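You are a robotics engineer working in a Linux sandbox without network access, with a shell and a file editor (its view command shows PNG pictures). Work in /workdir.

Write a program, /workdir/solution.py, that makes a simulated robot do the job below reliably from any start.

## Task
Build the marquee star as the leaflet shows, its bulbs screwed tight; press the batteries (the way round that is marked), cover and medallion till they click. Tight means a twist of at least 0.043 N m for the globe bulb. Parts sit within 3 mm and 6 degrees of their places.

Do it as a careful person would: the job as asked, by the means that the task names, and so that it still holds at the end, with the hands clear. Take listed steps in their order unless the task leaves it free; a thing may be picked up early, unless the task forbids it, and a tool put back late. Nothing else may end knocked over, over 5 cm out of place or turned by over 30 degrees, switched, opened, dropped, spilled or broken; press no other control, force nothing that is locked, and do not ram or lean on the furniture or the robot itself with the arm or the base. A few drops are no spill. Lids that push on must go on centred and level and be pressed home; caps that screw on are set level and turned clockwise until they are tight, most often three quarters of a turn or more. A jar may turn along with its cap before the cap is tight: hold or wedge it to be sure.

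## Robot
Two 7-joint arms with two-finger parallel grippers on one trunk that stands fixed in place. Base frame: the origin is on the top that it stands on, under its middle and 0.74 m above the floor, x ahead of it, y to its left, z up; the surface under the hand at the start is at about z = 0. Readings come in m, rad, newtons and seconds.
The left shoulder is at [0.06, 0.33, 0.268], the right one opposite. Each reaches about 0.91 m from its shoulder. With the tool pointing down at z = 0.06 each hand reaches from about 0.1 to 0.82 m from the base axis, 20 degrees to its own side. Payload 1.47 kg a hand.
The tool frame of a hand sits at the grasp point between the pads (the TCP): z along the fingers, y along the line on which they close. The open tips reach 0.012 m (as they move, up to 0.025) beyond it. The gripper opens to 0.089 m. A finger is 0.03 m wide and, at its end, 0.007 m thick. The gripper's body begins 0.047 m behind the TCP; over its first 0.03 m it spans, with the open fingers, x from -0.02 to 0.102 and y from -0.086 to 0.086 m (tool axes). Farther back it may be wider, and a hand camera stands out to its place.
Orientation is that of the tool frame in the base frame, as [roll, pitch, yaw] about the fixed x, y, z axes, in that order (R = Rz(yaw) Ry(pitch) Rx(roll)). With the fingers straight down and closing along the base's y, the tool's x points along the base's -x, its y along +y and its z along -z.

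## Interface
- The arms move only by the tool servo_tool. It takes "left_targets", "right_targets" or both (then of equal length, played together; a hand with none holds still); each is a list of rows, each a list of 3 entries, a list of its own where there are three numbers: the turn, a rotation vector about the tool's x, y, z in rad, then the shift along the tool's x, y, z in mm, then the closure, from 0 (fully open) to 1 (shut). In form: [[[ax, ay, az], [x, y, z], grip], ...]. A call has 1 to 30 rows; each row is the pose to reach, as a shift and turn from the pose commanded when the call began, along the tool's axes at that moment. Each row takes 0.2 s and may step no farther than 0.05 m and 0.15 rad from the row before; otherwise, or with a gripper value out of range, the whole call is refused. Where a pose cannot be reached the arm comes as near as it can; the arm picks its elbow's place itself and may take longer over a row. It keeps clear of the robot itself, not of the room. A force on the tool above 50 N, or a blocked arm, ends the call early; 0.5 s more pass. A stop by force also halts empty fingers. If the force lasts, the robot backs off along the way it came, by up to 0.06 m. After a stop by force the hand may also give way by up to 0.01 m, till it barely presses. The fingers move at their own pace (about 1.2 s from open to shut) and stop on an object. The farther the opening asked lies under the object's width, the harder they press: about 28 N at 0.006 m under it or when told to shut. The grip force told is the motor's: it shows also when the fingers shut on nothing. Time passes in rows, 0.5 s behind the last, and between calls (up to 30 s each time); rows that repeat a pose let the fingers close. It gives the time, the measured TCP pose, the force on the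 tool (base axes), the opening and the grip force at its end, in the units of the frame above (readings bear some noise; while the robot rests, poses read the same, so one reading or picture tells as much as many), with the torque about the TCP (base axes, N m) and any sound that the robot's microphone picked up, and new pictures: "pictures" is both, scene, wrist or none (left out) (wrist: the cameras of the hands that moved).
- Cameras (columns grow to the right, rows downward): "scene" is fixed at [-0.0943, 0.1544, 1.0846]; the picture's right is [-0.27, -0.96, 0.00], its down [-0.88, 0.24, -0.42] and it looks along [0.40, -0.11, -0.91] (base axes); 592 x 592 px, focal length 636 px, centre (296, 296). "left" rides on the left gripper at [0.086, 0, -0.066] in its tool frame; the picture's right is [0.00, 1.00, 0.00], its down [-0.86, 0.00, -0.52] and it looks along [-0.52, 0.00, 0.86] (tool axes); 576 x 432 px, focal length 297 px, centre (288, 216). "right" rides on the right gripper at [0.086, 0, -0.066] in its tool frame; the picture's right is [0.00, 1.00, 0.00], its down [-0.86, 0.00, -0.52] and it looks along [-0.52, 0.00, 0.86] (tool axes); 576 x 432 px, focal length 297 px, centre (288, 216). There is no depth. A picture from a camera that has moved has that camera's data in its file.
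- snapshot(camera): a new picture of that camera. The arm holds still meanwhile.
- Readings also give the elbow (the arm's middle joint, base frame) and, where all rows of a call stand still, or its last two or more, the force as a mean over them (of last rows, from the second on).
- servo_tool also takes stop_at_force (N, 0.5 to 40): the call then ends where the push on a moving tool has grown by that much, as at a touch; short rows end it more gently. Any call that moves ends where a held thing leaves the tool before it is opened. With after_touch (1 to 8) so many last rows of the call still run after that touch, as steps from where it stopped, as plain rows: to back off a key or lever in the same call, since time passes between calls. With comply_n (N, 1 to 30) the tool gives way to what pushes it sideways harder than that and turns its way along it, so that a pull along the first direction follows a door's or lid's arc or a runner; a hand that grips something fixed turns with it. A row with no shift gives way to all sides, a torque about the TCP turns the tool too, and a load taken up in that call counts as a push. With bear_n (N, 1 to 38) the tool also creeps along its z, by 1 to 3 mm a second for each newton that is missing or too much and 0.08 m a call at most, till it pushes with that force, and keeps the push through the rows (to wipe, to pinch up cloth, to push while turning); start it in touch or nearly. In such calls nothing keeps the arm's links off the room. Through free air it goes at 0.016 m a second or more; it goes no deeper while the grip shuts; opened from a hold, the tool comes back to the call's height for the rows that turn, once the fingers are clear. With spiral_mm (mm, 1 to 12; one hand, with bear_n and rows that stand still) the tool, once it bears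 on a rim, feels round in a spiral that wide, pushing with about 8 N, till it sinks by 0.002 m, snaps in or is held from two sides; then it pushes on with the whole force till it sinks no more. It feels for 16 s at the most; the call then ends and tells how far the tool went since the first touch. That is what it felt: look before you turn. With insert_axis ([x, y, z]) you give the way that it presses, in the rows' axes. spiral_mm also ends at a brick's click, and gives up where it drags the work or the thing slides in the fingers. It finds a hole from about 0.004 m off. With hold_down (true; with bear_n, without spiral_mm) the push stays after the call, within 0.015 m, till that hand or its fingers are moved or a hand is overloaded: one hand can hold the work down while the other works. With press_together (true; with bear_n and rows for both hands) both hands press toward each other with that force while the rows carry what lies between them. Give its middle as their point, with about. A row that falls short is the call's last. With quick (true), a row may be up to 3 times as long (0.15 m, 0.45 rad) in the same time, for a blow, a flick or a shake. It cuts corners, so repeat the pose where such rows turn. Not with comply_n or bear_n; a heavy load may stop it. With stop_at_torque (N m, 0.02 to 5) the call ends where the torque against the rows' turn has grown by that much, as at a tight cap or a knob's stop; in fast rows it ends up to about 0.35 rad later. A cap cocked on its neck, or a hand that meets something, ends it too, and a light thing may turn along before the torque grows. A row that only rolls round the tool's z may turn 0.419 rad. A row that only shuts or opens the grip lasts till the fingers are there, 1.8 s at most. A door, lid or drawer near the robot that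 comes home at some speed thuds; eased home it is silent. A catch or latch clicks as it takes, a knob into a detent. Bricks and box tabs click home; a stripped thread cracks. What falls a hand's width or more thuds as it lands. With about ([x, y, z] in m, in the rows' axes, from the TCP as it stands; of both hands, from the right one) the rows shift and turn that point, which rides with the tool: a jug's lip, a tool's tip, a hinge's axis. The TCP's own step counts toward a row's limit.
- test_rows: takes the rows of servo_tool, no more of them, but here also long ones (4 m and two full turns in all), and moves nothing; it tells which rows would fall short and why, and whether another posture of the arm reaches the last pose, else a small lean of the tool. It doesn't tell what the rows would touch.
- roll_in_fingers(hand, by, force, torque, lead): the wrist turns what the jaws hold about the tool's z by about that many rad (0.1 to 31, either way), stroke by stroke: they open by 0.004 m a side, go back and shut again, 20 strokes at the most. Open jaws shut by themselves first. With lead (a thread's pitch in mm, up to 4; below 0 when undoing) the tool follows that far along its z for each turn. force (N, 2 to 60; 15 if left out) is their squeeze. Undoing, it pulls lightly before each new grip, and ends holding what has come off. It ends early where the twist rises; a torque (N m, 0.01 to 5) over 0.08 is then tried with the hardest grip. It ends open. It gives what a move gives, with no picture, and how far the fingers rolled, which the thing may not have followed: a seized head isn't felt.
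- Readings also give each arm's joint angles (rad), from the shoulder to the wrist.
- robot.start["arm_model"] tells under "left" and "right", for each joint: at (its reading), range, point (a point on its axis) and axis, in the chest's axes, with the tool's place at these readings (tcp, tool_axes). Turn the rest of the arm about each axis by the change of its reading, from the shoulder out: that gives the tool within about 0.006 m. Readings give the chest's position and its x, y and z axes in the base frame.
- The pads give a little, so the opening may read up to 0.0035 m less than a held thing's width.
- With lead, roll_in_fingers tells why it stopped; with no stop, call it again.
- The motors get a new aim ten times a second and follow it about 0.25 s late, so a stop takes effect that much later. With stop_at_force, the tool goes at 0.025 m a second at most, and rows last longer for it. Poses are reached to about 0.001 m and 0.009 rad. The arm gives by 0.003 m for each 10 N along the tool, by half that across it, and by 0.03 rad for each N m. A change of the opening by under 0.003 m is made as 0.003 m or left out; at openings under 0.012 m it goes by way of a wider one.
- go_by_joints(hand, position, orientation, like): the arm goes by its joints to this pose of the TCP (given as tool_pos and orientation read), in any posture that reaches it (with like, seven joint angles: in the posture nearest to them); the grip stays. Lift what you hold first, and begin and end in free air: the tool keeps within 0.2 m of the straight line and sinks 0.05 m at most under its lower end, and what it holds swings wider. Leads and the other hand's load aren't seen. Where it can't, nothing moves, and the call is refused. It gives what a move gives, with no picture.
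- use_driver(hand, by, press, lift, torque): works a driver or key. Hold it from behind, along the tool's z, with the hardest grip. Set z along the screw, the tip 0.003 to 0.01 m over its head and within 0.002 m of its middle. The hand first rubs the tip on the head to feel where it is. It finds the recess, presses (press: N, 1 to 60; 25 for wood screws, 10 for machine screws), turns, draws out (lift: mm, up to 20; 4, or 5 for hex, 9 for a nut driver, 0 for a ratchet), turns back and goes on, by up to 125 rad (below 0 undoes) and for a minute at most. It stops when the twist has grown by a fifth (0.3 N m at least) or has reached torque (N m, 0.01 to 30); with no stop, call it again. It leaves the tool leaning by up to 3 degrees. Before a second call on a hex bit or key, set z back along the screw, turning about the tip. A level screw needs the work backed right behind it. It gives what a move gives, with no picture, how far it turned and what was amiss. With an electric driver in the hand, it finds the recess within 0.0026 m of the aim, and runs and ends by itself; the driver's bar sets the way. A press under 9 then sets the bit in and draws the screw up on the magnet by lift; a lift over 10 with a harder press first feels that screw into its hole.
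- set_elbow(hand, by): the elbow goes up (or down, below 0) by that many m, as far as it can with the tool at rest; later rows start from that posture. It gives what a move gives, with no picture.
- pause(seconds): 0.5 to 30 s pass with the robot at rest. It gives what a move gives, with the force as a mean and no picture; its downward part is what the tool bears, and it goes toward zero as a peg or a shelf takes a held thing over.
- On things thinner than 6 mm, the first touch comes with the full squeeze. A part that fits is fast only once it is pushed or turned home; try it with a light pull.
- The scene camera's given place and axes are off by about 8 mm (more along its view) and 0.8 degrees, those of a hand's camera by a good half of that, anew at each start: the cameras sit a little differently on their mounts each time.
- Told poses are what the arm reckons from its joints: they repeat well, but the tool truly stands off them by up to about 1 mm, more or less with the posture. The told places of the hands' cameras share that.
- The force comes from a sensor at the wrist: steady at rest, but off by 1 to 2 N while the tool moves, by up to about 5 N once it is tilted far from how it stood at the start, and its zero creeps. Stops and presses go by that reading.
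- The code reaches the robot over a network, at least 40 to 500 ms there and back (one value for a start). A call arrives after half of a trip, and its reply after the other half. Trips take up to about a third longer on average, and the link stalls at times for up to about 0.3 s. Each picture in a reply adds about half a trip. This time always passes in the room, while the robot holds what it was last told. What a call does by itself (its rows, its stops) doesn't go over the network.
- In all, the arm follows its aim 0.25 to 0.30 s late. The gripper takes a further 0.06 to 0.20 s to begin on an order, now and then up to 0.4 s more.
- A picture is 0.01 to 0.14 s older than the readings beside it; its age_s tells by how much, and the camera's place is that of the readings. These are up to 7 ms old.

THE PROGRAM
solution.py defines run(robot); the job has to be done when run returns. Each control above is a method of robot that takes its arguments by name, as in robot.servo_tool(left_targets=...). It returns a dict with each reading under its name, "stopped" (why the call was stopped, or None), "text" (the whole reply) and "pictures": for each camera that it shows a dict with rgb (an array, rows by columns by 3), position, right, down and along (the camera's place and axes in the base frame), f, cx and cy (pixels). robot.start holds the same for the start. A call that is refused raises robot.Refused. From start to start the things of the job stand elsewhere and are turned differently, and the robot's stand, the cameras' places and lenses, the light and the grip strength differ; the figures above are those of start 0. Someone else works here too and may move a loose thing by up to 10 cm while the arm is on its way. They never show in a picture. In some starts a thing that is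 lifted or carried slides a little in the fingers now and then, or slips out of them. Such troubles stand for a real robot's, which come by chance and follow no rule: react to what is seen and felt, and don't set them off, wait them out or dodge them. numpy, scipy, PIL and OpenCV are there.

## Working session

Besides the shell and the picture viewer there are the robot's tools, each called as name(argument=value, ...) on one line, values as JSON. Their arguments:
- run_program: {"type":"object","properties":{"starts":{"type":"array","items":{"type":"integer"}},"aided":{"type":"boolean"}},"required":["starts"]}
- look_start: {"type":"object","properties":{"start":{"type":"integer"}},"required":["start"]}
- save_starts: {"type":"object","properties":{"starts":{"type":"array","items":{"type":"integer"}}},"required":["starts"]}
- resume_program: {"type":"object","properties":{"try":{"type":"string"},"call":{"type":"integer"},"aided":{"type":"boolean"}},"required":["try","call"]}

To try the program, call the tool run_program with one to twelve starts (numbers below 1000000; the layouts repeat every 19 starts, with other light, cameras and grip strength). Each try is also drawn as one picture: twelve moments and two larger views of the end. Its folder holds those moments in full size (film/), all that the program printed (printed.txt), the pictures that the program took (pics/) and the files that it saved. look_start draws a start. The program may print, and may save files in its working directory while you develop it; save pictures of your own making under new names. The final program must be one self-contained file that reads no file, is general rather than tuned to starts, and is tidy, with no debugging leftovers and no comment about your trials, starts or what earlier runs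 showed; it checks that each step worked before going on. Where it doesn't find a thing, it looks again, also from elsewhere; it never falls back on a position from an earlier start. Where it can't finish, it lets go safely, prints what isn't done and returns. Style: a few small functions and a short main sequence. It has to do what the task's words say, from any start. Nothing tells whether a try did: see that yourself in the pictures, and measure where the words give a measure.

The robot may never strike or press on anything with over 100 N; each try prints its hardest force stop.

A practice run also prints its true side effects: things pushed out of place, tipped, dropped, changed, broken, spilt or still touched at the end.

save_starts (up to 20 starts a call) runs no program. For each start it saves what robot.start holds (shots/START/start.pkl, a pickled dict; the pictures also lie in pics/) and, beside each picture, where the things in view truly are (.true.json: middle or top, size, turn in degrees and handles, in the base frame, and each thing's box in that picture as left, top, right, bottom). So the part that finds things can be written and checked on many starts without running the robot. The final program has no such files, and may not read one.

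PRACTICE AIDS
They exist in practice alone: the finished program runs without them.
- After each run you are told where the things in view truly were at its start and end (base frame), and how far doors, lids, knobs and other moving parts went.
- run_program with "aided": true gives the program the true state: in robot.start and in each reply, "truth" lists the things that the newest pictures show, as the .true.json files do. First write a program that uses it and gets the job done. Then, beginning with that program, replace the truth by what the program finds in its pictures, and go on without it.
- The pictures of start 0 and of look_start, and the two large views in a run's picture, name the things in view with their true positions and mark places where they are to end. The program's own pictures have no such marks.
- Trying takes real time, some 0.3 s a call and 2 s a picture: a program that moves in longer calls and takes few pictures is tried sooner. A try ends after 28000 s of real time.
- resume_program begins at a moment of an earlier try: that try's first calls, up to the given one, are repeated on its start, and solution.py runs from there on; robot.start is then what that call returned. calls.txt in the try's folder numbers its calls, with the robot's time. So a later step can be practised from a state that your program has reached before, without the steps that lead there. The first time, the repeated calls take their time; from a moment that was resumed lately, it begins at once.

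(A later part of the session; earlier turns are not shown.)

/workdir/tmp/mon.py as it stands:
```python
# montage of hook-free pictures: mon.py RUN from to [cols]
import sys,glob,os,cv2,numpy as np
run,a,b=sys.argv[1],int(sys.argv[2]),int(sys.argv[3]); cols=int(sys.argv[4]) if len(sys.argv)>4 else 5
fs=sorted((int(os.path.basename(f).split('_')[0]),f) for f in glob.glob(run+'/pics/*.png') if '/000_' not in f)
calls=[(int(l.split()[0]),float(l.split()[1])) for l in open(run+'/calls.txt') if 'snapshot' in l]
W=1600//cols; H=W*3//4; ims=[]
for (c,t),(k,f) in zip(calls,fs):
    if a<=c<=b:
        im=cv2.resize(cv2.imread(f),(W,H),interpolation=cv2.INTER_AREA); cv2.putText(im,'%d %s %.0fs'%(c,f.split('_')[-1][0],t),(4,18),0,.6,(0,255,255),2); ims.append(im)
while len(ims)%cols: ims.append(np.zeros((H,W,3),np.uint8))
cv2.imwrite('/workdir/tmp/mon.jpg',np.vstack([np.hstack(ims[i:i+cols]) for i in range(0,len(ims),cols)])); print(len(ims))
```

run_program(starts=[131,132,133,134,135,136,137,138,139,140,141,142])

```text
start 131: the program ran to its end; ended at 1106 s after 738 calls; force stops 0; side effects: none; picture: runs/036_start131/film.png
truly, at the start (base frame, m): star shell middle [0.373, 0.17, 0.021], turned -90.0 degrees; star face middle [0.357, 0.475, 0.01], turned 1.0 degrees; battery middle [0.209, -0.018, 0.011], turned -106.0 degrees; battery middle [0.254, -0.031, 0.011], turned 74.0 degrees; battery cover middle [0.262, -0.145, 0.008], turned -14.0 degrees; globe bulb middle [0.194, 0.128, 0.016], turned -113.0 degrees; globe bulb middle [0.097, -0.056, 0.016], turned 149.0 degrees; globe bulb middle [0.358, -0.242, 0.016], turned -6.0 degrees; globe bulb middle [0.081, -0.179, 0.016], turned -135.0 degrees; globe bulb middle [0.545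, -0.08, 0.016], turned 14.0 degrees; medallion middle [0.348, -0.336, 0.013], turned 118.0 degrees; bulb holder middle [0.382, -0.105, 0.01], turned -90.0 degrees; leaflet middle [0.623, 0.173, 0.133], turned -91.0 degrees; battery rest middle [0.232, -0.025, 0.004], turned -106.0 degrees
truly, at the end (base frame, m): star shell middle [0.373, 0.171, 0.021], turned -95.0 degrees; star face middle [0.363, 0.161, 0.038], turned -167.0 degrees; globe bulb middle [0.299, 0.135, 0.051], turned -170.0 degrees; globe bulb middle [0.388, 0.239, 0.051], turned 153.0 degrees; globe bulb middle [0.432, 0.167, 0.051], turned -14.0 degrees; globe bulb middle [0.306, 0.22, 0.051], turned 135.0 degrees; globe bulb middle [0.377, 0.102, 0.051], turned -136.0 degrees; medallion middle [0.361, 0.173, 0.044], turned -70.0 degrees; leaflet middle [0.623, 0.173, 0.133], turned -91.0 degrees; battery rest middle [0.231, -0.025, 0.004], turned -107.0 degrees; bulb holder middle [0.381, -0.105, 0.01], turned -90.0 degrees
Not done: nothing

start 132: the program ran to its end; ended at 1555 s after 928 calls; force stops 0; side effects: none; picture: runs/036_start132/film.png
truly, at the start (base frame, m): star shell middle [0.371, 0.125, 0.021], turned -91.0 degrees; star face middle [0.328, 0.472, 0.01], turned -69.0 degrees; battery middle [0.145, -0.098, 0.011], turned -94.0 degrees; battery middle [0.191, -0.101, 0.011], turned 86.0 degrees; globe bulb middle [0.472, -0.242, 0.016], turned -126.0 degrees; globe bulb middle [0.168, 0.118, 0.016], turned -106.0 degrees; globe bulb middle [0.25, -0.214, 0.016], turned 52.0 degrees; globe bulb middle [0.476, -0.047, 0.016], turned 53.0 degrees; globe bulb middle [0.075, -0.147, 0.016], turned 10.0 degrees; medallion middle [0.376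, -0.296, 0.013], turned 104.0 degrees; bulb holder middle [0.382, -0.155, 0.01], turned -90.0 degrees; leaflet middle [0.631, 0.088, 0.133], turned -87.0 degrees; battery rest middle [0.168, -0.1, 0.004], turned -94.0 degrees
truly, at the end (base frame, m): star shell middle [0.372, 0.126, 0.021], turned -96.0 degrees; star face middle [0.35, 0.121, 0.038], turned 120.0 degrees; globe bulb middle [0.297, 0.092, 0.051], turned -135.0 degrees; globe bulb middle [0.389, 0.193, 0.051], turned -46.0 degrees; globe bulb middle [0.306, 0.176, 0.051], turned 15.0 degrees; globe bulb middle [0.374, 0.057, 0.051], turned -38.0 degrees; globe bulb middle [0.431, 0.12, 0.051], turned 92.0 degrees; medallion middle [0.36, 0.127, 0.044], turned 169.0 degrees; leaflet middle [0.631, 0.088, 0.133], turned -87.0 degrees; bulb holder middle [0.382, -0.155, 0.01], turned -90.0 degrees; battery rest middle [0.168, -0.1, 0.004], turned -93.0 degrees
Setback: the right arm can't get there
Not done: nothing

start 133: the program ran to its end; ended at 1505 s after 1038 calls; force stops 0; side effects: none; picture: runs/036_start133/film.png
truly, at the start (base frame, m): star shell middle [0.345, 0.17, 0.021], turned -90.0 degrees; star face middle [0.335, 0.465, 0.01], turned -175.0 degrees; battery middle [0.171, -0.027, 0.011], turned -110.0 degrees; battery middle [0.215, -0.043, 0.011], turned 70.0 degrees; battery cover middle [0.249, -0.186, 0.008], turned 22.0 degrees; globe bulb middle [0.477, -0.29, 0.016], turned -126.0 degrees; globe bulb middle [0.108, -0.165, 0.016], turned -127.0 degrees; globe bulb middle [0.29, -0.367, 0.016], turned -95.0 degrees; globe bulb middle [0.381, 0.025, 0.022], turned 111.0 degrees; globe bulb middle [0.175, -0.326, 0.016], turned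 -114.0 degrees; medallion middle [0.597, -0.133, 0.013], turned 59.0 degrees; bulb holder middle [0.382, -0.105, 0.01], turned -90.0 degrees; leaflet middle [0.632, 0.202, 0.133], turned -83.0 degrees; battery rest middle [0.193, -0.035, 0.004], turned -110.0 degrees
truly, at the end (base frame, m): star shell middle [0.344, 0.171, 0.021], turned -93.0 degrees; star face middle [0.344, 0.171, 0.038], turned -93.0 degrees; globe bulb middle [0.403, 0.168, 0.051], turned -37.0 degrees; globe bulb middle [0.35, 0.102, 0.051], turned 125.0 degrees; globe bulb middle [0.271, 0.133, 0.051], turned -65.0 degrees; globe bulb middle [0.358, 0.239, 0.051], turned -53.0 degrees; globe bulb middle [0.276, 0.218, 0.051], turned 45.0 degrees; medallion middle [0.332, 0.172, 0.044], turned 37.0 degrees; battery rest middle [0.193, -0.035, 0.004], turned -110.0 degrees; leaflet middle [0.632, 0.202, 0.133], turned -83.0 degrees; bulb holder middle [0.381, -0.106, 0.01], turned -90.0 degrees
Setback: can't line the bulb up
Not done: nothing

start 134: the program ran to its end; ended at 1313 s after 822 calls; force stops 0; side effects: none; picture: runs/036_start134/film.png
truly, at the start (base frame, m): star shell middle [0.296, -0.151, 0.021], turned -91.0 degrees; star face middle [0.213, 0.129, 0.01], turned -97.0 degrees; battery middle [0.218, -0.355, 0.011], turned -88.0 degrees; battery middle [0.264, -0.353, 0.011], turned 92.0 degrees; battery cover middle [0.207, -0.472, 0.008], turned -132.0 degrees; globe bulb middle [0.498, -0.33, 0.016], turned -107.0 degrees; globe bulb middle [0.214, -0.641, 0.016], turned -72.0 degrees; globe bulb middle [0.522, -0.465, 0.016], turned 122.0 degrees; globe bulb middle [0.412, -0.372, 0.036], turned -90.0 degrees; globe bulb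 middle [0.517, -0.41, 0.016], turned -157.0 degrees; medallion middle [0.324, -0.552, 0.013], turned 28.0 degrees; leaflet middle [0.555, -0.021, 0.133], turned -87.0 degrees
truly, at the end (base frame, m): star shell middle [0.3, -0.15, 0.021], turned -93.0 degrees; star face middle [0.29, -0.162, 0.038], turned -165.0 degrees; globe bulb middle [0.227, -0.189, 0.051], turned -23.0 degrees; globe bulb middle [0.231, -0.105, 0.051], turned -137.0 degrees; globe bulb middle [0.359, -0.153, 0.051], turned 156.0 degrees; globe bulb middle [0.313, -0.083, 0.051], turned -167.0 degrees; globe bulb middle [0.306, -0.219, 0.051], turned 0.0 degrees; medallion middle [0.287, -0.15, 0.044], turned 59.0 degrees; battery rest middle [0.241, -0.355, 0.004], turned -89.0 degrees; leaflet middle [0.555, -0.021, 0.133], turned -87.0 degrees; bulb holder middle [0.382, -0.404, 0.01], turned -90.0 degrees
Not done: nothing

start 135: the program ran to its end; ended at 1383 s after 876 calls; force stops 0; side effects: none; picture: runs/036_start135/film.png
truly, at the start (base frame, m): star shell middle [0.292, 0.251, 0.021], turned 9.0 degrees; star face middle [0.233, 0.551, 0.01], turned -164.0 degrees; battery middle [0.178, 0.024, 0.011], turned -81.0 degrees; battery middle [0.223, 0.031, 0.011], turned 99.0 degrees; battery cover middle [0.204, -0.095, 0.008], turned -33.0 degrees; globe bulb middle [0.211, -0.189, 0.016], turned -31.0 degrees; globe bulb middle [0.027, 0.133, 0.016], turned 129.0 degrees; globe bulb middle [0.322, -0.278, 0.016], turned 3.0 degrees; globe bulb middle [0.445, -0.11, 0.016], turned -74.0 degrees; globe bulb middle [0.083, -0.183, 0.016], turned 95.0 degrees; leaflet middle [0.588, 0.318, 0.133], turned -88.0 degrees; bulb holder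 middle [0.332, -0.055, 0.01], turned -90.0 degrees; battery rest middle [0.201, 0.028, 0.004], turned -81.0 degrees
truly, at the end (base frame, m): star shell middle [0.292, 0.251, 0.021], turned 4.0 degrees; star face middle [0.288, 0.227, 0.038], turned 148.0 degrees; globe bulb middle [0.34, 0.183, 0.051], turned 40.0 degrees; globe bulb middle [0.36, 0.265, 0.051], turned -17.0 degrees; globe bulb middle [0.288, 0.31, 0.051], turned 25.0 degrees; globe bulb middle [0.255, 0.177, 0.051], turned -110.0 degrees; globe bulb middle [0.223, 0.255, 0.051], turned -50.0 degrees; medallion middle [0.294, 0.237, 0.044], turned -7.0 degrees; battery rest middle [0.201, 0.028, 0.004], turned -81.0 degrees; leaflet middle [0.588, 0.318, 0.133], turned -88.0 degrees; bulb holder middle [0.332, -0.055, 0.01], turned -90.0 degrees
Not done: nothing

start 136: the program ran to its end; ended at 1397 s after 822 calls; force stops 0; side effects: none; picture: runs/036_start136/film.png
truly, at the start (base frame, m): star shell middle [0.521, 0.087, 0.021], turned -77.0 degrees; star face middle [0.826, -0.015, 0.01], turned 0.0 degrees; battery middle [0.271, 0.076, 0.011], turned 177.0 degrees; battery middle [0.268, 0.03, 0.011], turned -3.0 degrees; battery cover middle [0.148, 0.173, 0.008], turned -80.0 degrees; globe bulb middle [0.031, 0.118, 0.016], turned -120.0 degrees; globe bulb middle [0.324, 0.187, 0.016], turned -87.0 degrees; globe bulb middle [0.192, 0.001, 0.022], turned 94.0 degrees; globe bulb middle [0.441, -0.111, 0.016], turned 178.0 degrees; globe bulb middle [0.279, -0.214, 0.016], turned -74.0 degrees; medallion middle [0.188, -0.239, 0.013], turned 67.0 degrees; leaflet middle [0.581, -0.303, 0.133], turned -176.0 degrees; bulb holder middle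 [0.182, -0.074, 0.01], turned 176.0 degrees; battery rest middle [0.27, 0.053, 0.004], turned 177.0 degrees
truly, at the end (base frame, m): star shell middle [0.522, 0.092, 0.021], turned -83.0 degrees; star face middle [0.498, 0.096, 0.038], turned 61.0 degrees; globe bulb middle [0.58, 0.099, 0.051], turned 156.0 degrees; globe bulb middle [0.446, 0.126, 0.051], turned -108.0 degrees; globe bulb middle [0.539, 0.025, 0.051], turned -70.0 degrees; globe bulb middle [0.523, 0.161, 0.051], turned 129.0 degrees; globe bulb middle [0.456, 0.042, 0.051], turned -36.0 degrees; medallion middle [0.508, 0.09, 0.044], turned -160.0 degrees; battery rest middle [0.27, 0.053, 0.004], turned 177.0 degrees; bulb holder middle [0.181, -0.074, 0.01], turned 176.0 degrees; leaflet middle [0.581, -0.303, 0.133], turned -176.0 degrees
Not done: nothing

start 137: the program ran to its end; ended at 1687 s after 1038 calls; force stops 0; side effects: none; picture: runs/036_start137/film.png
truly, at the start (base frame, m): star shell middle [0.197, 0.135, 0.021], turned 177.0 degrees; star face middle [0.314, 0.448, 0.01], turned -72.0 degrees; battery middle [0.146, -0.045, 0.011], turned -100.0 degrees; battery middle [0.191, -0.053, 0.011], turned 80.0 degrees; battery cover middle [0.144, -0.162, 0.008], turned -57.0 degrees; globe bulb middle [0.375, 0.048, 0.016], turned 115.0 degrees; globe bulb middle [0.495, -0.27, 0.016], turned -87.0 degrees; globe bulb middle [0.166, -0.283, 0.016], turned 150.0 degrees; globe bulb middle [0.245, -0.076, 0.016], turned 140.0 degrees; globe bulb middle [0.406, -0.338, 0.016], turned 146.0 degrees; medallion middle [0.019, -0.185, 0.013], turned 90.0 degrees; leaflet middle [0.589, 0.048, 0.133], turned -94.0 degrees; bulb holder middle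 [0.332, -0.155, 0.01], turned -90.0 degrees; battery rest middle [0.168, -0.049, 0.004], turned -100.0 degrees
truly, at the end (base frame, m): star shell middle [0.191, 0.133, 0.021], turned 174.0 degrees; star face middle [0.201, 0.155, 0.038], turned -42.0 degrees; globe bulb middle [0.258, 0.117, 0.051], turned -46.0 degrees; globe bulb middle [0.122, 0.132, 0.051], turned -147.0 degrees; globe bulb middle [0.241, 0.199, 0.051], turned 67.0 degrees; globe bulb middle [0.157, 0.209, 0.051], turned 133.0 degrees; globe bulb middle [0.185, 0.075, 0.051], turned -155.0 degrees; medallion middle [0.192, 0.147, 0.044], turned -10.0 degrees; battery rest middle [0.169, -0.049, 0.004], turned -100.0 degrees; leaflet middle [0.589, 0.048, 0.133], turned -94.0 degrees
Setback: row 1 steps farther than a row can; nothing moved
Not done: nothing

start 138: the program ran to its end; ended at 1398 s after 838 calls; force stops 0; side effects: none; picture: runs/036_start138/film.png
truly, at the start (base frame, m): star shell middle [0.307, 0.228, 0.021], turned -105.0 degrees; star face middle [0.26, 0.598, 0.01], turned -114.0 degrees; battery middle [0.176, -0.024, 0.011], turned -57.0 degrees; battery middle [0.214, 0.001, 0.011], turned 123.0 degrees; battery cover middle [0.058, 0.195, 0.008], turned -103.0 degrees; globe bulb middle [0.337, -0.308, 0.016], turned 17.0 degrees; globe bulb middle [0.431, -0.124, 0.016], turned -134.0 degrees; globe bulb middle [0.456, -0.205, 0.016], turned 63.0 degrees; globe bulb middle [0.192, -0.236, 0.016], turned -85.0 degrees; globe bulb middle [0.108, -0.124, 0.016], turned -158.0 degrees; medallion middle [0.087, -0.009, 0.013], turned -12.0 degrees; leaflet middle [0.582, 0.245, 0.133], turned -87.0 degrees; bulb holder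 middle [0.332, -0.055, 0.01], turned -90.0 degrees; battery rest middle [0.195, -0.011, 0.004], turned -57.0 degrees
truly, at the end (base frame, m): star shell middle [0.311, 0.228, 0.021], turned -110.0 degrees; star face middle [0.298, 0.22, 0.038], turned 178.0 degrees; globe bulb middle [0.229, 0.212, 0.051], turned -99.0 degrees; globe bulb middle [0.343, 0.289, 0.051], turned -131.0 degrees; globe bulb middle [0.296, 0.16, 0.051], turned 93.0 degrees; globe bulb middle [0.366, 0.207, 0.051], turned -11.0 degrees; globe bulb middle [0.258, 0.292, 0.051], turned -92.0 degrees; medallion middle [0.298, 0.232, 0.044], turned 44.0 degrees; leaflet middle [0.582, 0.245, 0.133], turned -87.0 degrees; battery rest middle [0.196, -0.011, 0.004], turned -57.0 degrees; bulb holder middle [0.332, -0.055, 0.01], turned -90.0 degrees
Not done: nothing

start 139: the program ran to its end; ended at 1230 s after 785 calls; force stops 0; side effects: none; picture: runs/036_start139/film.png
truly, at the start (base frame, m): star shell middle [0.348, 0.161, 0.021], turned -90.0 degrees; star face middle [0.291, 0.487, 0.01], turned -176.0 degrees; battery middle [0.163, -0.042, 0.011], turned -95.0 degrees; battery middle [0.209, -0.046, 0.011], turned 85.0 degrees; battery cover middle [0.155, 0.156, 0.008], turned -123.0 degrees; globe bulb middle [0.352, -0.273, 0.017], turned -172.0 degrees; globe bulb middle [0.145, 0.046, 0.016], turned -64.0 degrees; globe bulb middle [0.491, -0.168, 0.016], turned -179.0 degrees; globe bulb middle [0.497, 0.022, 0.017], turned -99.0 degrees; globe bulb middle [0.139, -0.154, 0.016], turned 176.0 degrees; medallion middle [0.531, -0.099, 0.013], turned -16.0 degrees; leaflet middle [0.636, 0.267, 0.133], turned -92.0 degrees; bulb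 holder middle [0.382, -0.105, 0.01], turned -90.0 degrees; battery rest middle [0.186, -0.044, 0.004], turned -95.0 degrees
truly, at the end (base frame, m): star shell middle [0.348, 0.159, 0.021], turned -99.0 degrees; star face middle [0.341, 0.172, 0.038], turned -27.0 degrees; globe bulb middle [0.347, 0.09, 0.051], turned -5.0 degrees; globe bulb middle [0.406, 0.151, 0.051], turned -138.0 degrees; globe bulb middle [0.284, 0.212, 0.051], turned 30.0 degrees; globe bulb middle [0.367, 0.226, 0.051], turned -148.0 degrees; globe bulb middle [0.271, 0.128, 0.051], turned -29.0 degrees; medallion middle [0.335, 0.162, 0.044], turned -95.0 degrees; battery rest middle [0.185, -0.044, 0.004], turned -95.0 degrees; bulb holder middle [0.382, -0.105, 0.01], turned -90.0 degrees; leaflet middle [0.636, 0.267, 0.133], turned -92.0 degrees
Not done: nothing

start 140: the program ran to its end; ended at 1232 s after 754 calls; force stops 0; side effects: none; picture: runs/036_start140/film.png
truly, at the start (base frame, m): star shell middle [0.358, 0.241, 0.021], turned -87.0 degrees; star face middle [0.236, 0.533, 0.01], turned 1.0 degrees; battery middle [0.242, 0.055, 0.011], turned -95.0 degrees; battery middle [0.288, 0.051, 0.011], turned 85.0 degrees; battery cover middle [0.098, 0.056, 0.008], turned -24.0 degrees; globe bulb middle [0.137, 0.185, 0.016], turned -90.0 degrees; globe bulb middle [0.242, -0.073, 0.016], turned -10.0 degrees; globe bulb middle [0.293, -0.228, 0.016], turned -54.0 degrees; globe bulb middle [0.537, -0.046, 0.016], turned -11.0 degrees; globe bulb middle [0.098, -0.074, 0.016], turned 73.0 degrees; medallion middle [0.382, -0.272, 0.013], turned -123.0 degrees; bulb holder middle [0.382, -0.055, 0.01], turned -90.0 degrees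; leaflet middle [0.63, 0.23, 0.133], turned -85.0 degrees; battery rest middle [0.265, 0.053, 0.004], turned -95.0 degrees
truly, at the end (base frame, m): star shell middle [0.36, 0.239, 0.021], turned -92.0 degrees; star face middle [0.351, 0.251, 0.038], turned -20.0 degrees; globe bulb middle [0.371, 0.307, 0.051], turned -130.0 degrees; globe bulb middle [0.419, 0.237, 0.051], turned -41.0 degrees; globe bulb middle [0.287, 0.199, 0.051], turned 158.0 degrees; globe bulb middle [0.367, 0.17, 0.051], turned -11.0 degrees; globe bulb middle [0.29, 0.284, 0.051], turned 8.0 degrees; medallion middle [0.347, 0.24, 0.044], turned -143.0 degrees; battery rest middle [0.264, 0.053, 0.004], turned -95.0 degrees; leaflet middle [0.63, 0.23, 0.133], turned -85.0 degrees; bulb holder middle [0.382, -0.055, 0.01], turned -90.0 degrees
Not done: nothing

start 141: the program ran to its end; ended at 1176 s after 787 calls; force stops 0; side effects: none; picture: runs/036_start141/film.png
truly, at the start (base frame, m): star shell middle [0.353, 0.176, 0.021], turned -89.0 degrees; star face middle [0.314, 0.512, 0.01], turned -4.0 degrees; battery middle [0.169, -0.04, 0.011], turned -125.0 degrees; battery middle [0.207, -0.066, 0.011], turned 55.0 degrees; battery cover middle [0.124, -0.181, 0.008], turned -92.0 degrees; globe bulb middle [0.17, -0.274, 0.016], turned 173.0 degrees; globe bulb middle [0.563, -0.082, 0.016], turned 118.0 degrees; globe bulb middle [0.445, 0.003, 0.017], turned 77.0 degrees; globe bulb middle [0.45, -0.136, 0.016], turned -92.0 degrees; globe bulb middle [0.315, -0.301, 0.016], turned -45.0 degrees; medallion middle [0.107, 0.16, 0.013], turned -151.0 degrees; bulb holder middle [0.369, -0.103, 0.01], turned -93.0 degrees; leaflet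 middle [0.641, 0.181, 0.133], turned -85.0 degrees; battery rest middle [0.188, -0.053, 0.004], turned -125.0 degrees
truly, at the end (base frame, m): star shell middle [0.356, 0.181, 0.021], turned -91.0 degrees; star face middle [0.347, 0.169, 0.038], turned -163.0 degrees; globe bulb middle [0.284, 0.14, 0.051], turned -25.0 degrees; globe bulb middle [0.286, 0.224, 0.051], turned -74.0 degrees; globe bulb middle [0.367, 0.249, 0.051], turned 46.0 degrees; globe bulb middle [0.415, 0.179, 0.051], turned -55.0 degrees; globe bulb middle [0.364, 0.112, 0.051], turned 35.0 degrees; medallion middle [0.344, 0.181, 0.044], turned 70.0 degrees; leaflet middle [0.641, 0.181, 0.133], turned -85.0 degrees; battery rest middle [0.188, -0.053, 0.004], turned -125.0 degrees; bulb holder middle [0.369, -0.104, 0.01], turned -93.0 degrees
Not done: nothing

start 142: the program ran to its end; ended at 1602 s after 941 calls; force stops 0; side effects: none; picture: runs/036_start142/film.png
truly, at the start (base frame, m): star shell middle [0.34, 0.068, 0.021], turned -86.0 degrees; star face middle [0.333, 0.393, 0.01], turned -84.0 degrees; battery middle [0.23, -0.173, 0.011], turned -98.0 degrees; battery middle [0.276, -0.18, 0.011], turned 82.0 degrees; battery cover middle [0.515, -0.226, 0.008], turned -106.0 degrees; globe bulb middle [0.352, -0.139, 0.036], turned -90.0 degrees; globe bulb middle [0.303, -0.275, 0.022], turned -162.0 degrees; globe bulb middle [0.032, -0.137, 0.016], turned 168.0 degrees; globe bulb middle [0.103, 0.007, 0.016], turned 113.0 degrees; globe bulb middle [0.452, -0.109, 0.016], turned 70.0 degrees; medallion middle [0.456, -0.356, 0.013], turned -37.0 degrees; leaflet middle [0.63, 0.055, 0.133], turned -89.0 degrees; bulb holder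 middle [0.382, -0.205, 0.01], turned -90.0 degrees; battery rest middle [0.253, -0.177, 0.004], turned -98.0 degrees
truly, at the end (base frame, m): star shell middle [0.338, 0.063, 0.021], turned -93.0 degrees; star face middle [0.338, 0.063, 0.038], turned -93.0 degrees; globe bulb middle [0.265, 0.025, 0.051], turned -123.0 degrees; globe bulb middle [0.397, 0.06, 0.051], turned -103.0 degrees; globe bulb middle [0.344, -0.006, 0.051], turned -1.0 degrees; globe bulb middle [0.27, 0.109, 0.051], turned -122.0 degrees; globe bulb middle [0.351, 0.131, 0.051], turned -143.0 degrees; medallion middle [0.326, 0.064, 0.044], turned 137.0 degrees; battery rest middle [0.253, -0.177, 0.004], turned -99.0 degrees; leaflet middle [0.63, 0.055, 0.133], turned -89.0 degrees; bulb holder middle [0.383, -0.204, 0.01], turned -91.0 degrees
Setback: the right arm can't get there
Not done: nothing
```

```bash
cd /workdir && cat tmp/surv.py; for s in 132 133 137 142; do echo "== $s"; python tmp/surv.py runs/036_start$s; done; ls runs/036_start137; head -5 runs/036_start137/calls.txt | cut -c1-200; grep -n -i "refus" runs/036_start137/calls.txt | cut -c1-200 | head -20
```

```text
# where in a hook-free run the surveys begin
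import sys,glob,os,json
for run in sys.argv[1:]:
    fs=sorted((int(os.path.basename(f).split('_')[0]),f) for f in glob.glob(run+'/pics/*.json') if '/000_' not in f)
    calls=[(int(l.split()[0]),float(l.split()[1])) for l in open(run+'/calls.txt') if 'snapshot' in l]
    far=[abs(json.load(open(f))['position'][2]-.5)<.02 for k,f in fs]
    print(run,[(calls[i],calls[i-1]) for i in range(1,len(far)) if far[i] and not far[i-1]])
== 132
runs/036_start132 [((372, 658.8), (352, 564.2))]
== 133
runs/036_start133 [((594, 811.5), (585, 795.5))]
== 137
runs/036_start137 [((809, 1356.6), (802, 1346.4))]
== 142
runs/036_start142 [((854, 1458.0), (837, 1404.4))]
calls.txt
film
film.png
pics
printed.txt
solution.py
1 0.8 s servo_tool
2 1.8 s servo_tool
3 4.4 s go_by_joints
4 6.3 s go_by_joints
5 6.3 s test_rows
```

View /workdir/runs/036_start137/film.png

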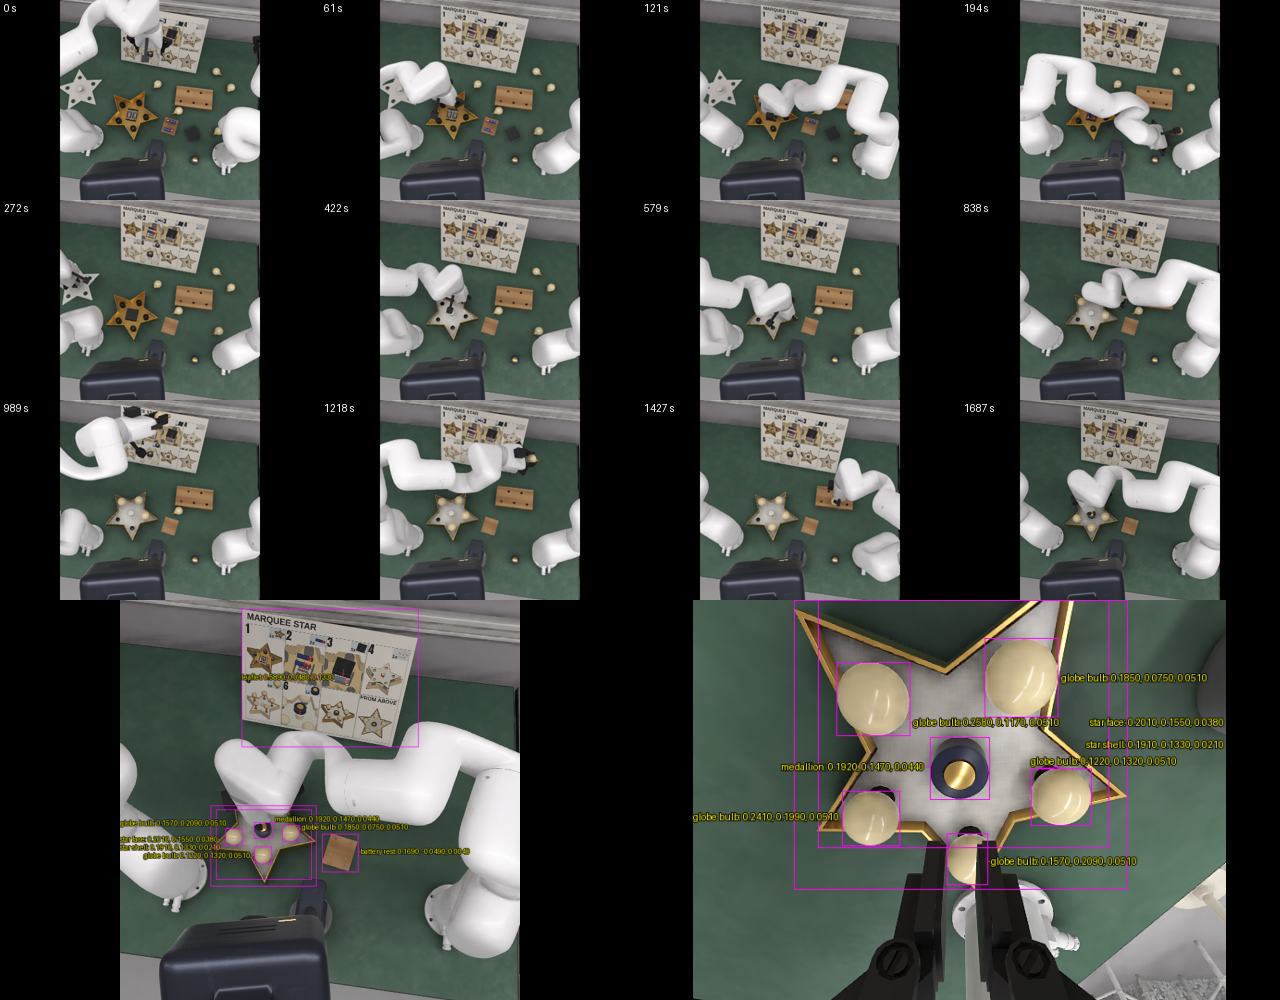

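```bash
cd /workdir && sed -n '770,812p' runs/036_start137/calls.txt | tr '\n' ';' ; echo; sed -n '335,375p' runs/036_start132/calls.txt | tr '\n' ';'; echo;  sed -n '825,856p' runs/036_start142/calls.txt | tr '\n' ';'; echo; python tmp/mon.py runs/036_start137 765 805 4 && cp tmp/mon.jpg tmp/mon1.jpg; python tmp/mon.py runs/036_start133 520 590 5
```

```text
770 1229.6 s servo_tool;771 1236.2 s servo_tool;772 1242.9 s servo_tool;773 1249.5 s servo_tool;774 1256.1 s servo_tool;775 1262.9 s servo_tool;776 1263.1 s test_rows;777 1265.1 s go_by_joints;778 1267.2 s go_by_joints;779 1269.0 s go_by_joints;780 1269.2 s test_rows;781 1275.8 s servo_tool;782 1282.4 s servo_tool;783 1289.0 s servo_tool;784 1295.7 s servo_tool;785 1302.3 s servo_tool;786 1309.7 s servo_tool;787 1309.9 s test_rows;788 1317.3 s servo_tool;789 1322.1 s servo_tool;790 1323.0 s servo_tool;791 1324.9 s servo_tool;792 1329.8 s go_by_joints;793 1333.5 s go_by_joints;794 1335.2 s go_by_joints;795 1335.3 s test_rows;796 1335.4 s snapshot;797 1341.5 s go_by_joints;798 1341.6 s test_rows;799 1341.7 s snapshot;800 1343.5 s servo_tool;801 1346.3 s servo_tool;802 1346.4 s snapshot;803 1347.7 s servo_tool;804 1350.8 s servo_tool;805 1351.8 s servo_tool;806 1353.0 s servo_tool;807 1356.4 s go_by_joints;808 1356.5 s test_rows;809 1356.6 s snapshot;810 1358.0 s go_by_joints;811 1358.1 s test_rows;812 1358.2 s snapshot;
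335 534.7 s servo_tool;336 535.6 s servo_tool;337 536.5 s servo_tool;338 537.8 s servo_tool;339 539.1 s servo_tool;340 543.5 s servo_tool;341 552.4 s go_by_joints;342 554.5 s go_by_joints;343 554.6 s test_rows;344 554.7 s snapshot;345 558.0 s go_by_joints;346 558.2 s test_rows;347 558.3 s snapshot;348 560.1 s go_by_joints;349 560.2 s test_rows;350 561.2 s servo_tool;351 564.1 s servo_tool;352 564.2 s snapshot;353 566.0 s servo_tool;354 567.2 s servo_tool;355 568.5 s servo_tool;356 600.4 s servo_tool;357 603.9 s servo_tool;358 636.2 s go_by_joints;359 637.7 s go_by_joints;360 639.4 s go_by_joints;361 642.7 s go_by_joints;362 642.8 s test_rows;363 645.7 s servo_tool;364 649.0 s servo_tool;365 650.3 s servo_tool;366 651.5 s servo_tool;367 652.6 s go_by_joints;368 654.5 s go_by_joints;369 656.7 s go_by_joints;370 658.6 s go_by_joints;371 658.7 s test_rows;372 658.8 s snapshot;373 660.3 s go_by_joints;374 660.4 s test_rows;375 660.5 s snapshot;
825 1384.9 s test_rows;826 1385.8 s servo_tool;827 1388.6 s servo_tool;828 1388.8 s snapshot;829 1391.1 s servo_tool;830 1392.7 s servo_tool;831 1394.1 s servo_tool;832 1397.5 s go_by_joints;833 1397.8 s test_rows;834 1398.0 s snapshot;835 1401.2 s servo_tool;836 1404.2 s servo_tool;837 1404.4 s snapshot;838 1407.7 s servo_tool;839 1410.4 s servo_tool;840 1427.8 s servo_tool;841 1428.9 s servo_tool;842 1430.2 s servo_tool;843 1432.2 s servo_tool;844 1435.2 s servo_tool;845 1439.5 s servo_tool;846 1443.6 s servo_tool;847 1445.4 s servo_tool;848 1446.8 s servo_tool;849 1448.2 s servo_tool;850 1450.7 s go_by_joints;851 1453.1 s go_by_joints;852 1457.5 s go_by_joints;853 1457.8 s test_rows;854 1458.0 s snapshot;855 1459.8 s go_by_joints;856 1460.1 s test_rows;
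4
15
```

View /workdir/tmp/mon1.jpg

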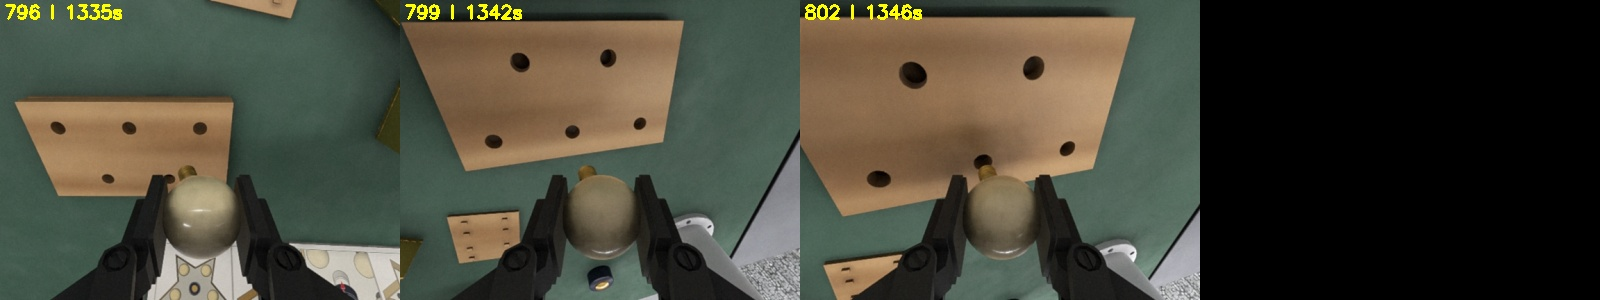

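View /workdir/tmp/mon.jpg

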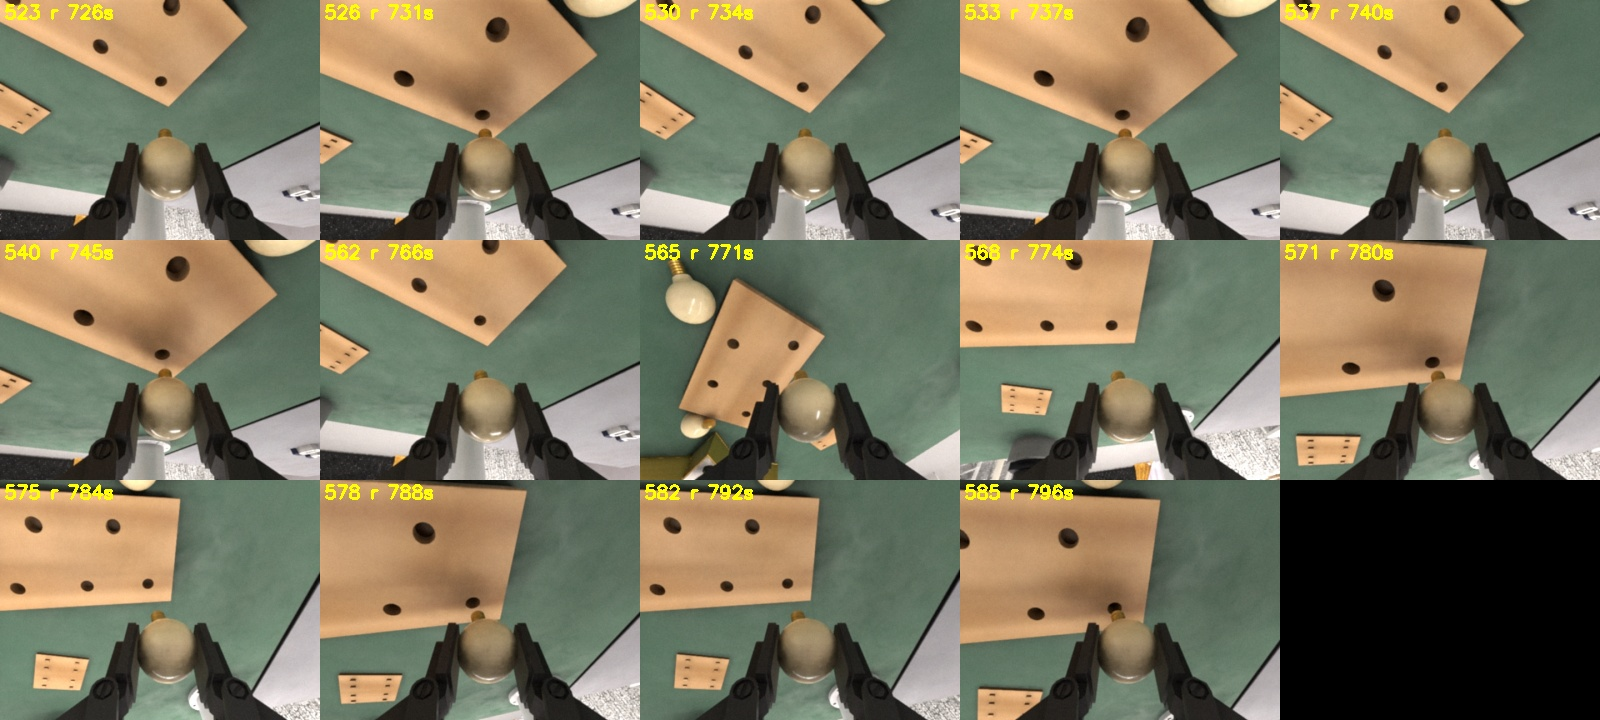

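```bash
cd /workdir && python tmp/mon.py runs/036_start132 344 376 5 && cp tmp/mon.jpg tmp/mon1.jpg; python tmp/mon.py runs/036_start142 810 860 5; python -c "
import cv2,numpy as np
cv2.imwrite('/workdir/tmp/mon.jpg',np.vstack([cv2.imread('/workdir/tmp/mon1.jpg'),cv2.imread('/workdir/tmp/mon.jpg')]))"; cat tmp/hf.py
```

```text
5
10
# loader for hook-free runs
exec(open('/workdir/dev/lib.py').read())
import re,os
from PIL import Image
class HF:
    class Refused(Exception): pass
    def __init__(s,run):
        n=int(run.split('start')[-1].strip('/'))
        s.start=pickle.load(open('/workdir/shots/%d/start.pkl'%n,'rb'))
        fs=sorted((int(os.path.basename(f).split('_')[0]),f) for f in glob.glob(run+'/pics/*.png') if '/000_' not in f)
        calls=[(int(l.split()[0]),float(l.split()[1])) for l in open(run+'/calls.txt') if 'snapshot' in l]
        assert len(fs)==len(calls),(len(fs),len(calls))
        s.shots=[(c,t,f,json.load(open(f[:-4]+'.json'))) for (c,t),(k,f) in zip(calls,fs)]; s.k=0
    def seek(s,call): s.k=[i for i,x in enumerate(s.shots) if x[0]>=call][0]
    def side(s): return 'right' if 'right' in s.shots[s.k][2] else 'left'
    def far(s): return s.k<len(s.shots) and abs(s.shots[s.k][3]['position'][2]-0.5)<0.02
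    def snapshot(s,camera):
        c,t,f,j=s.shots[s.k]; s.k+=1; assert camera in f
        p=dict(j,rgb=np.array(Image.open(f).convert('RGB')))
        cam=frame(j['position'],Rotation.from_matrix(np.array([j['right'],j['down'],j['along']]).T).as_rotvec())
        a=s.world.arms[camera=='right']; 
        if not hasattr(s,'c'):
            s.c={}
            for b in s.world.arms:
                q=s.start['pictures'][b.name]; c0=frame(q['position'],Rotation.from_matrix(np.array([q['right'],q['down'],q['along']]).T).as_rotvec()); s.c[b.name]=inv(b.pose)@c0
        a.pose=cam@inv(s.c[camera]); s.world.other(a).joints=PARKED.copy()
        jn,ok=a.chain.solve(a.pose[None],a.chain.seeds(a.pose[None],0,0)); a.joints=jn[0]
        return {'pictures':{camera:p}}
travel=vantage=lambda *a,**k:None
def far_views(r,w,n=99):
    o=[]
    while r.far() and len(o)<n: o.append(w.look(w.arms[r.side()=='right']))
    return o
def prep(run):
    r=HF(run); w=World(r); r.world=w
    views=far_views(r,w); find_room(w,views); find_shell(w,views)
    for a in reversed(w.arms): calibrate(w,a)
    return r,w,views
def parts(w): return '; '.join(t.kind.name+' '+' '.join('%.0f'%x for x in show(t.pose)[[0,1,2,5]]) for t in w.things)
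```

View /workdir/tmp/mon.jpg

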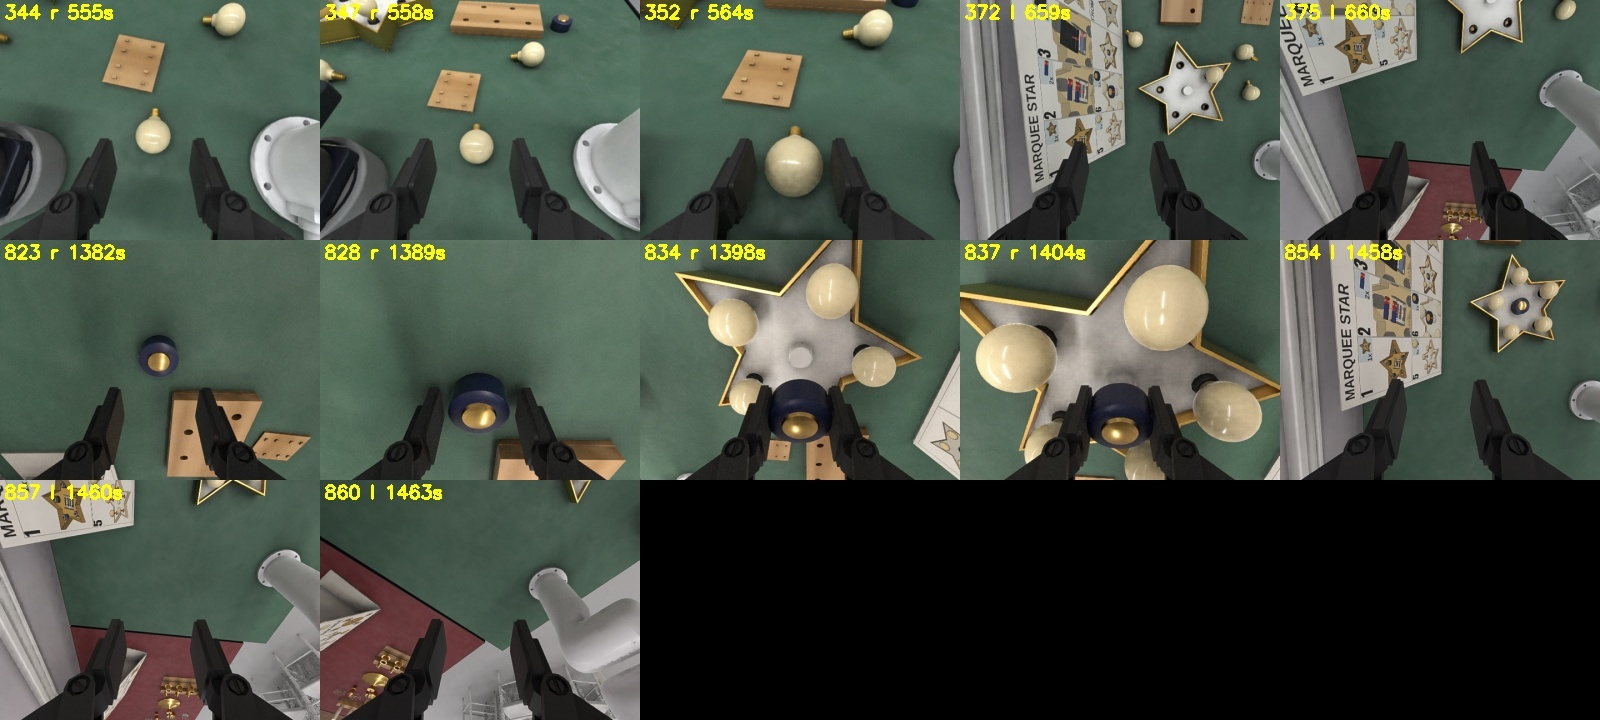

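save_starts(starts=[133,142])

```text
shots/133: start.pkl, pics/000_scene.true.json, pics/000_right.true.json, pics/000_left.true.json
shots/142: start.pkl, pics/000_scene.true.json, pics/000_right.true.json, pics/000_left.true.json
```

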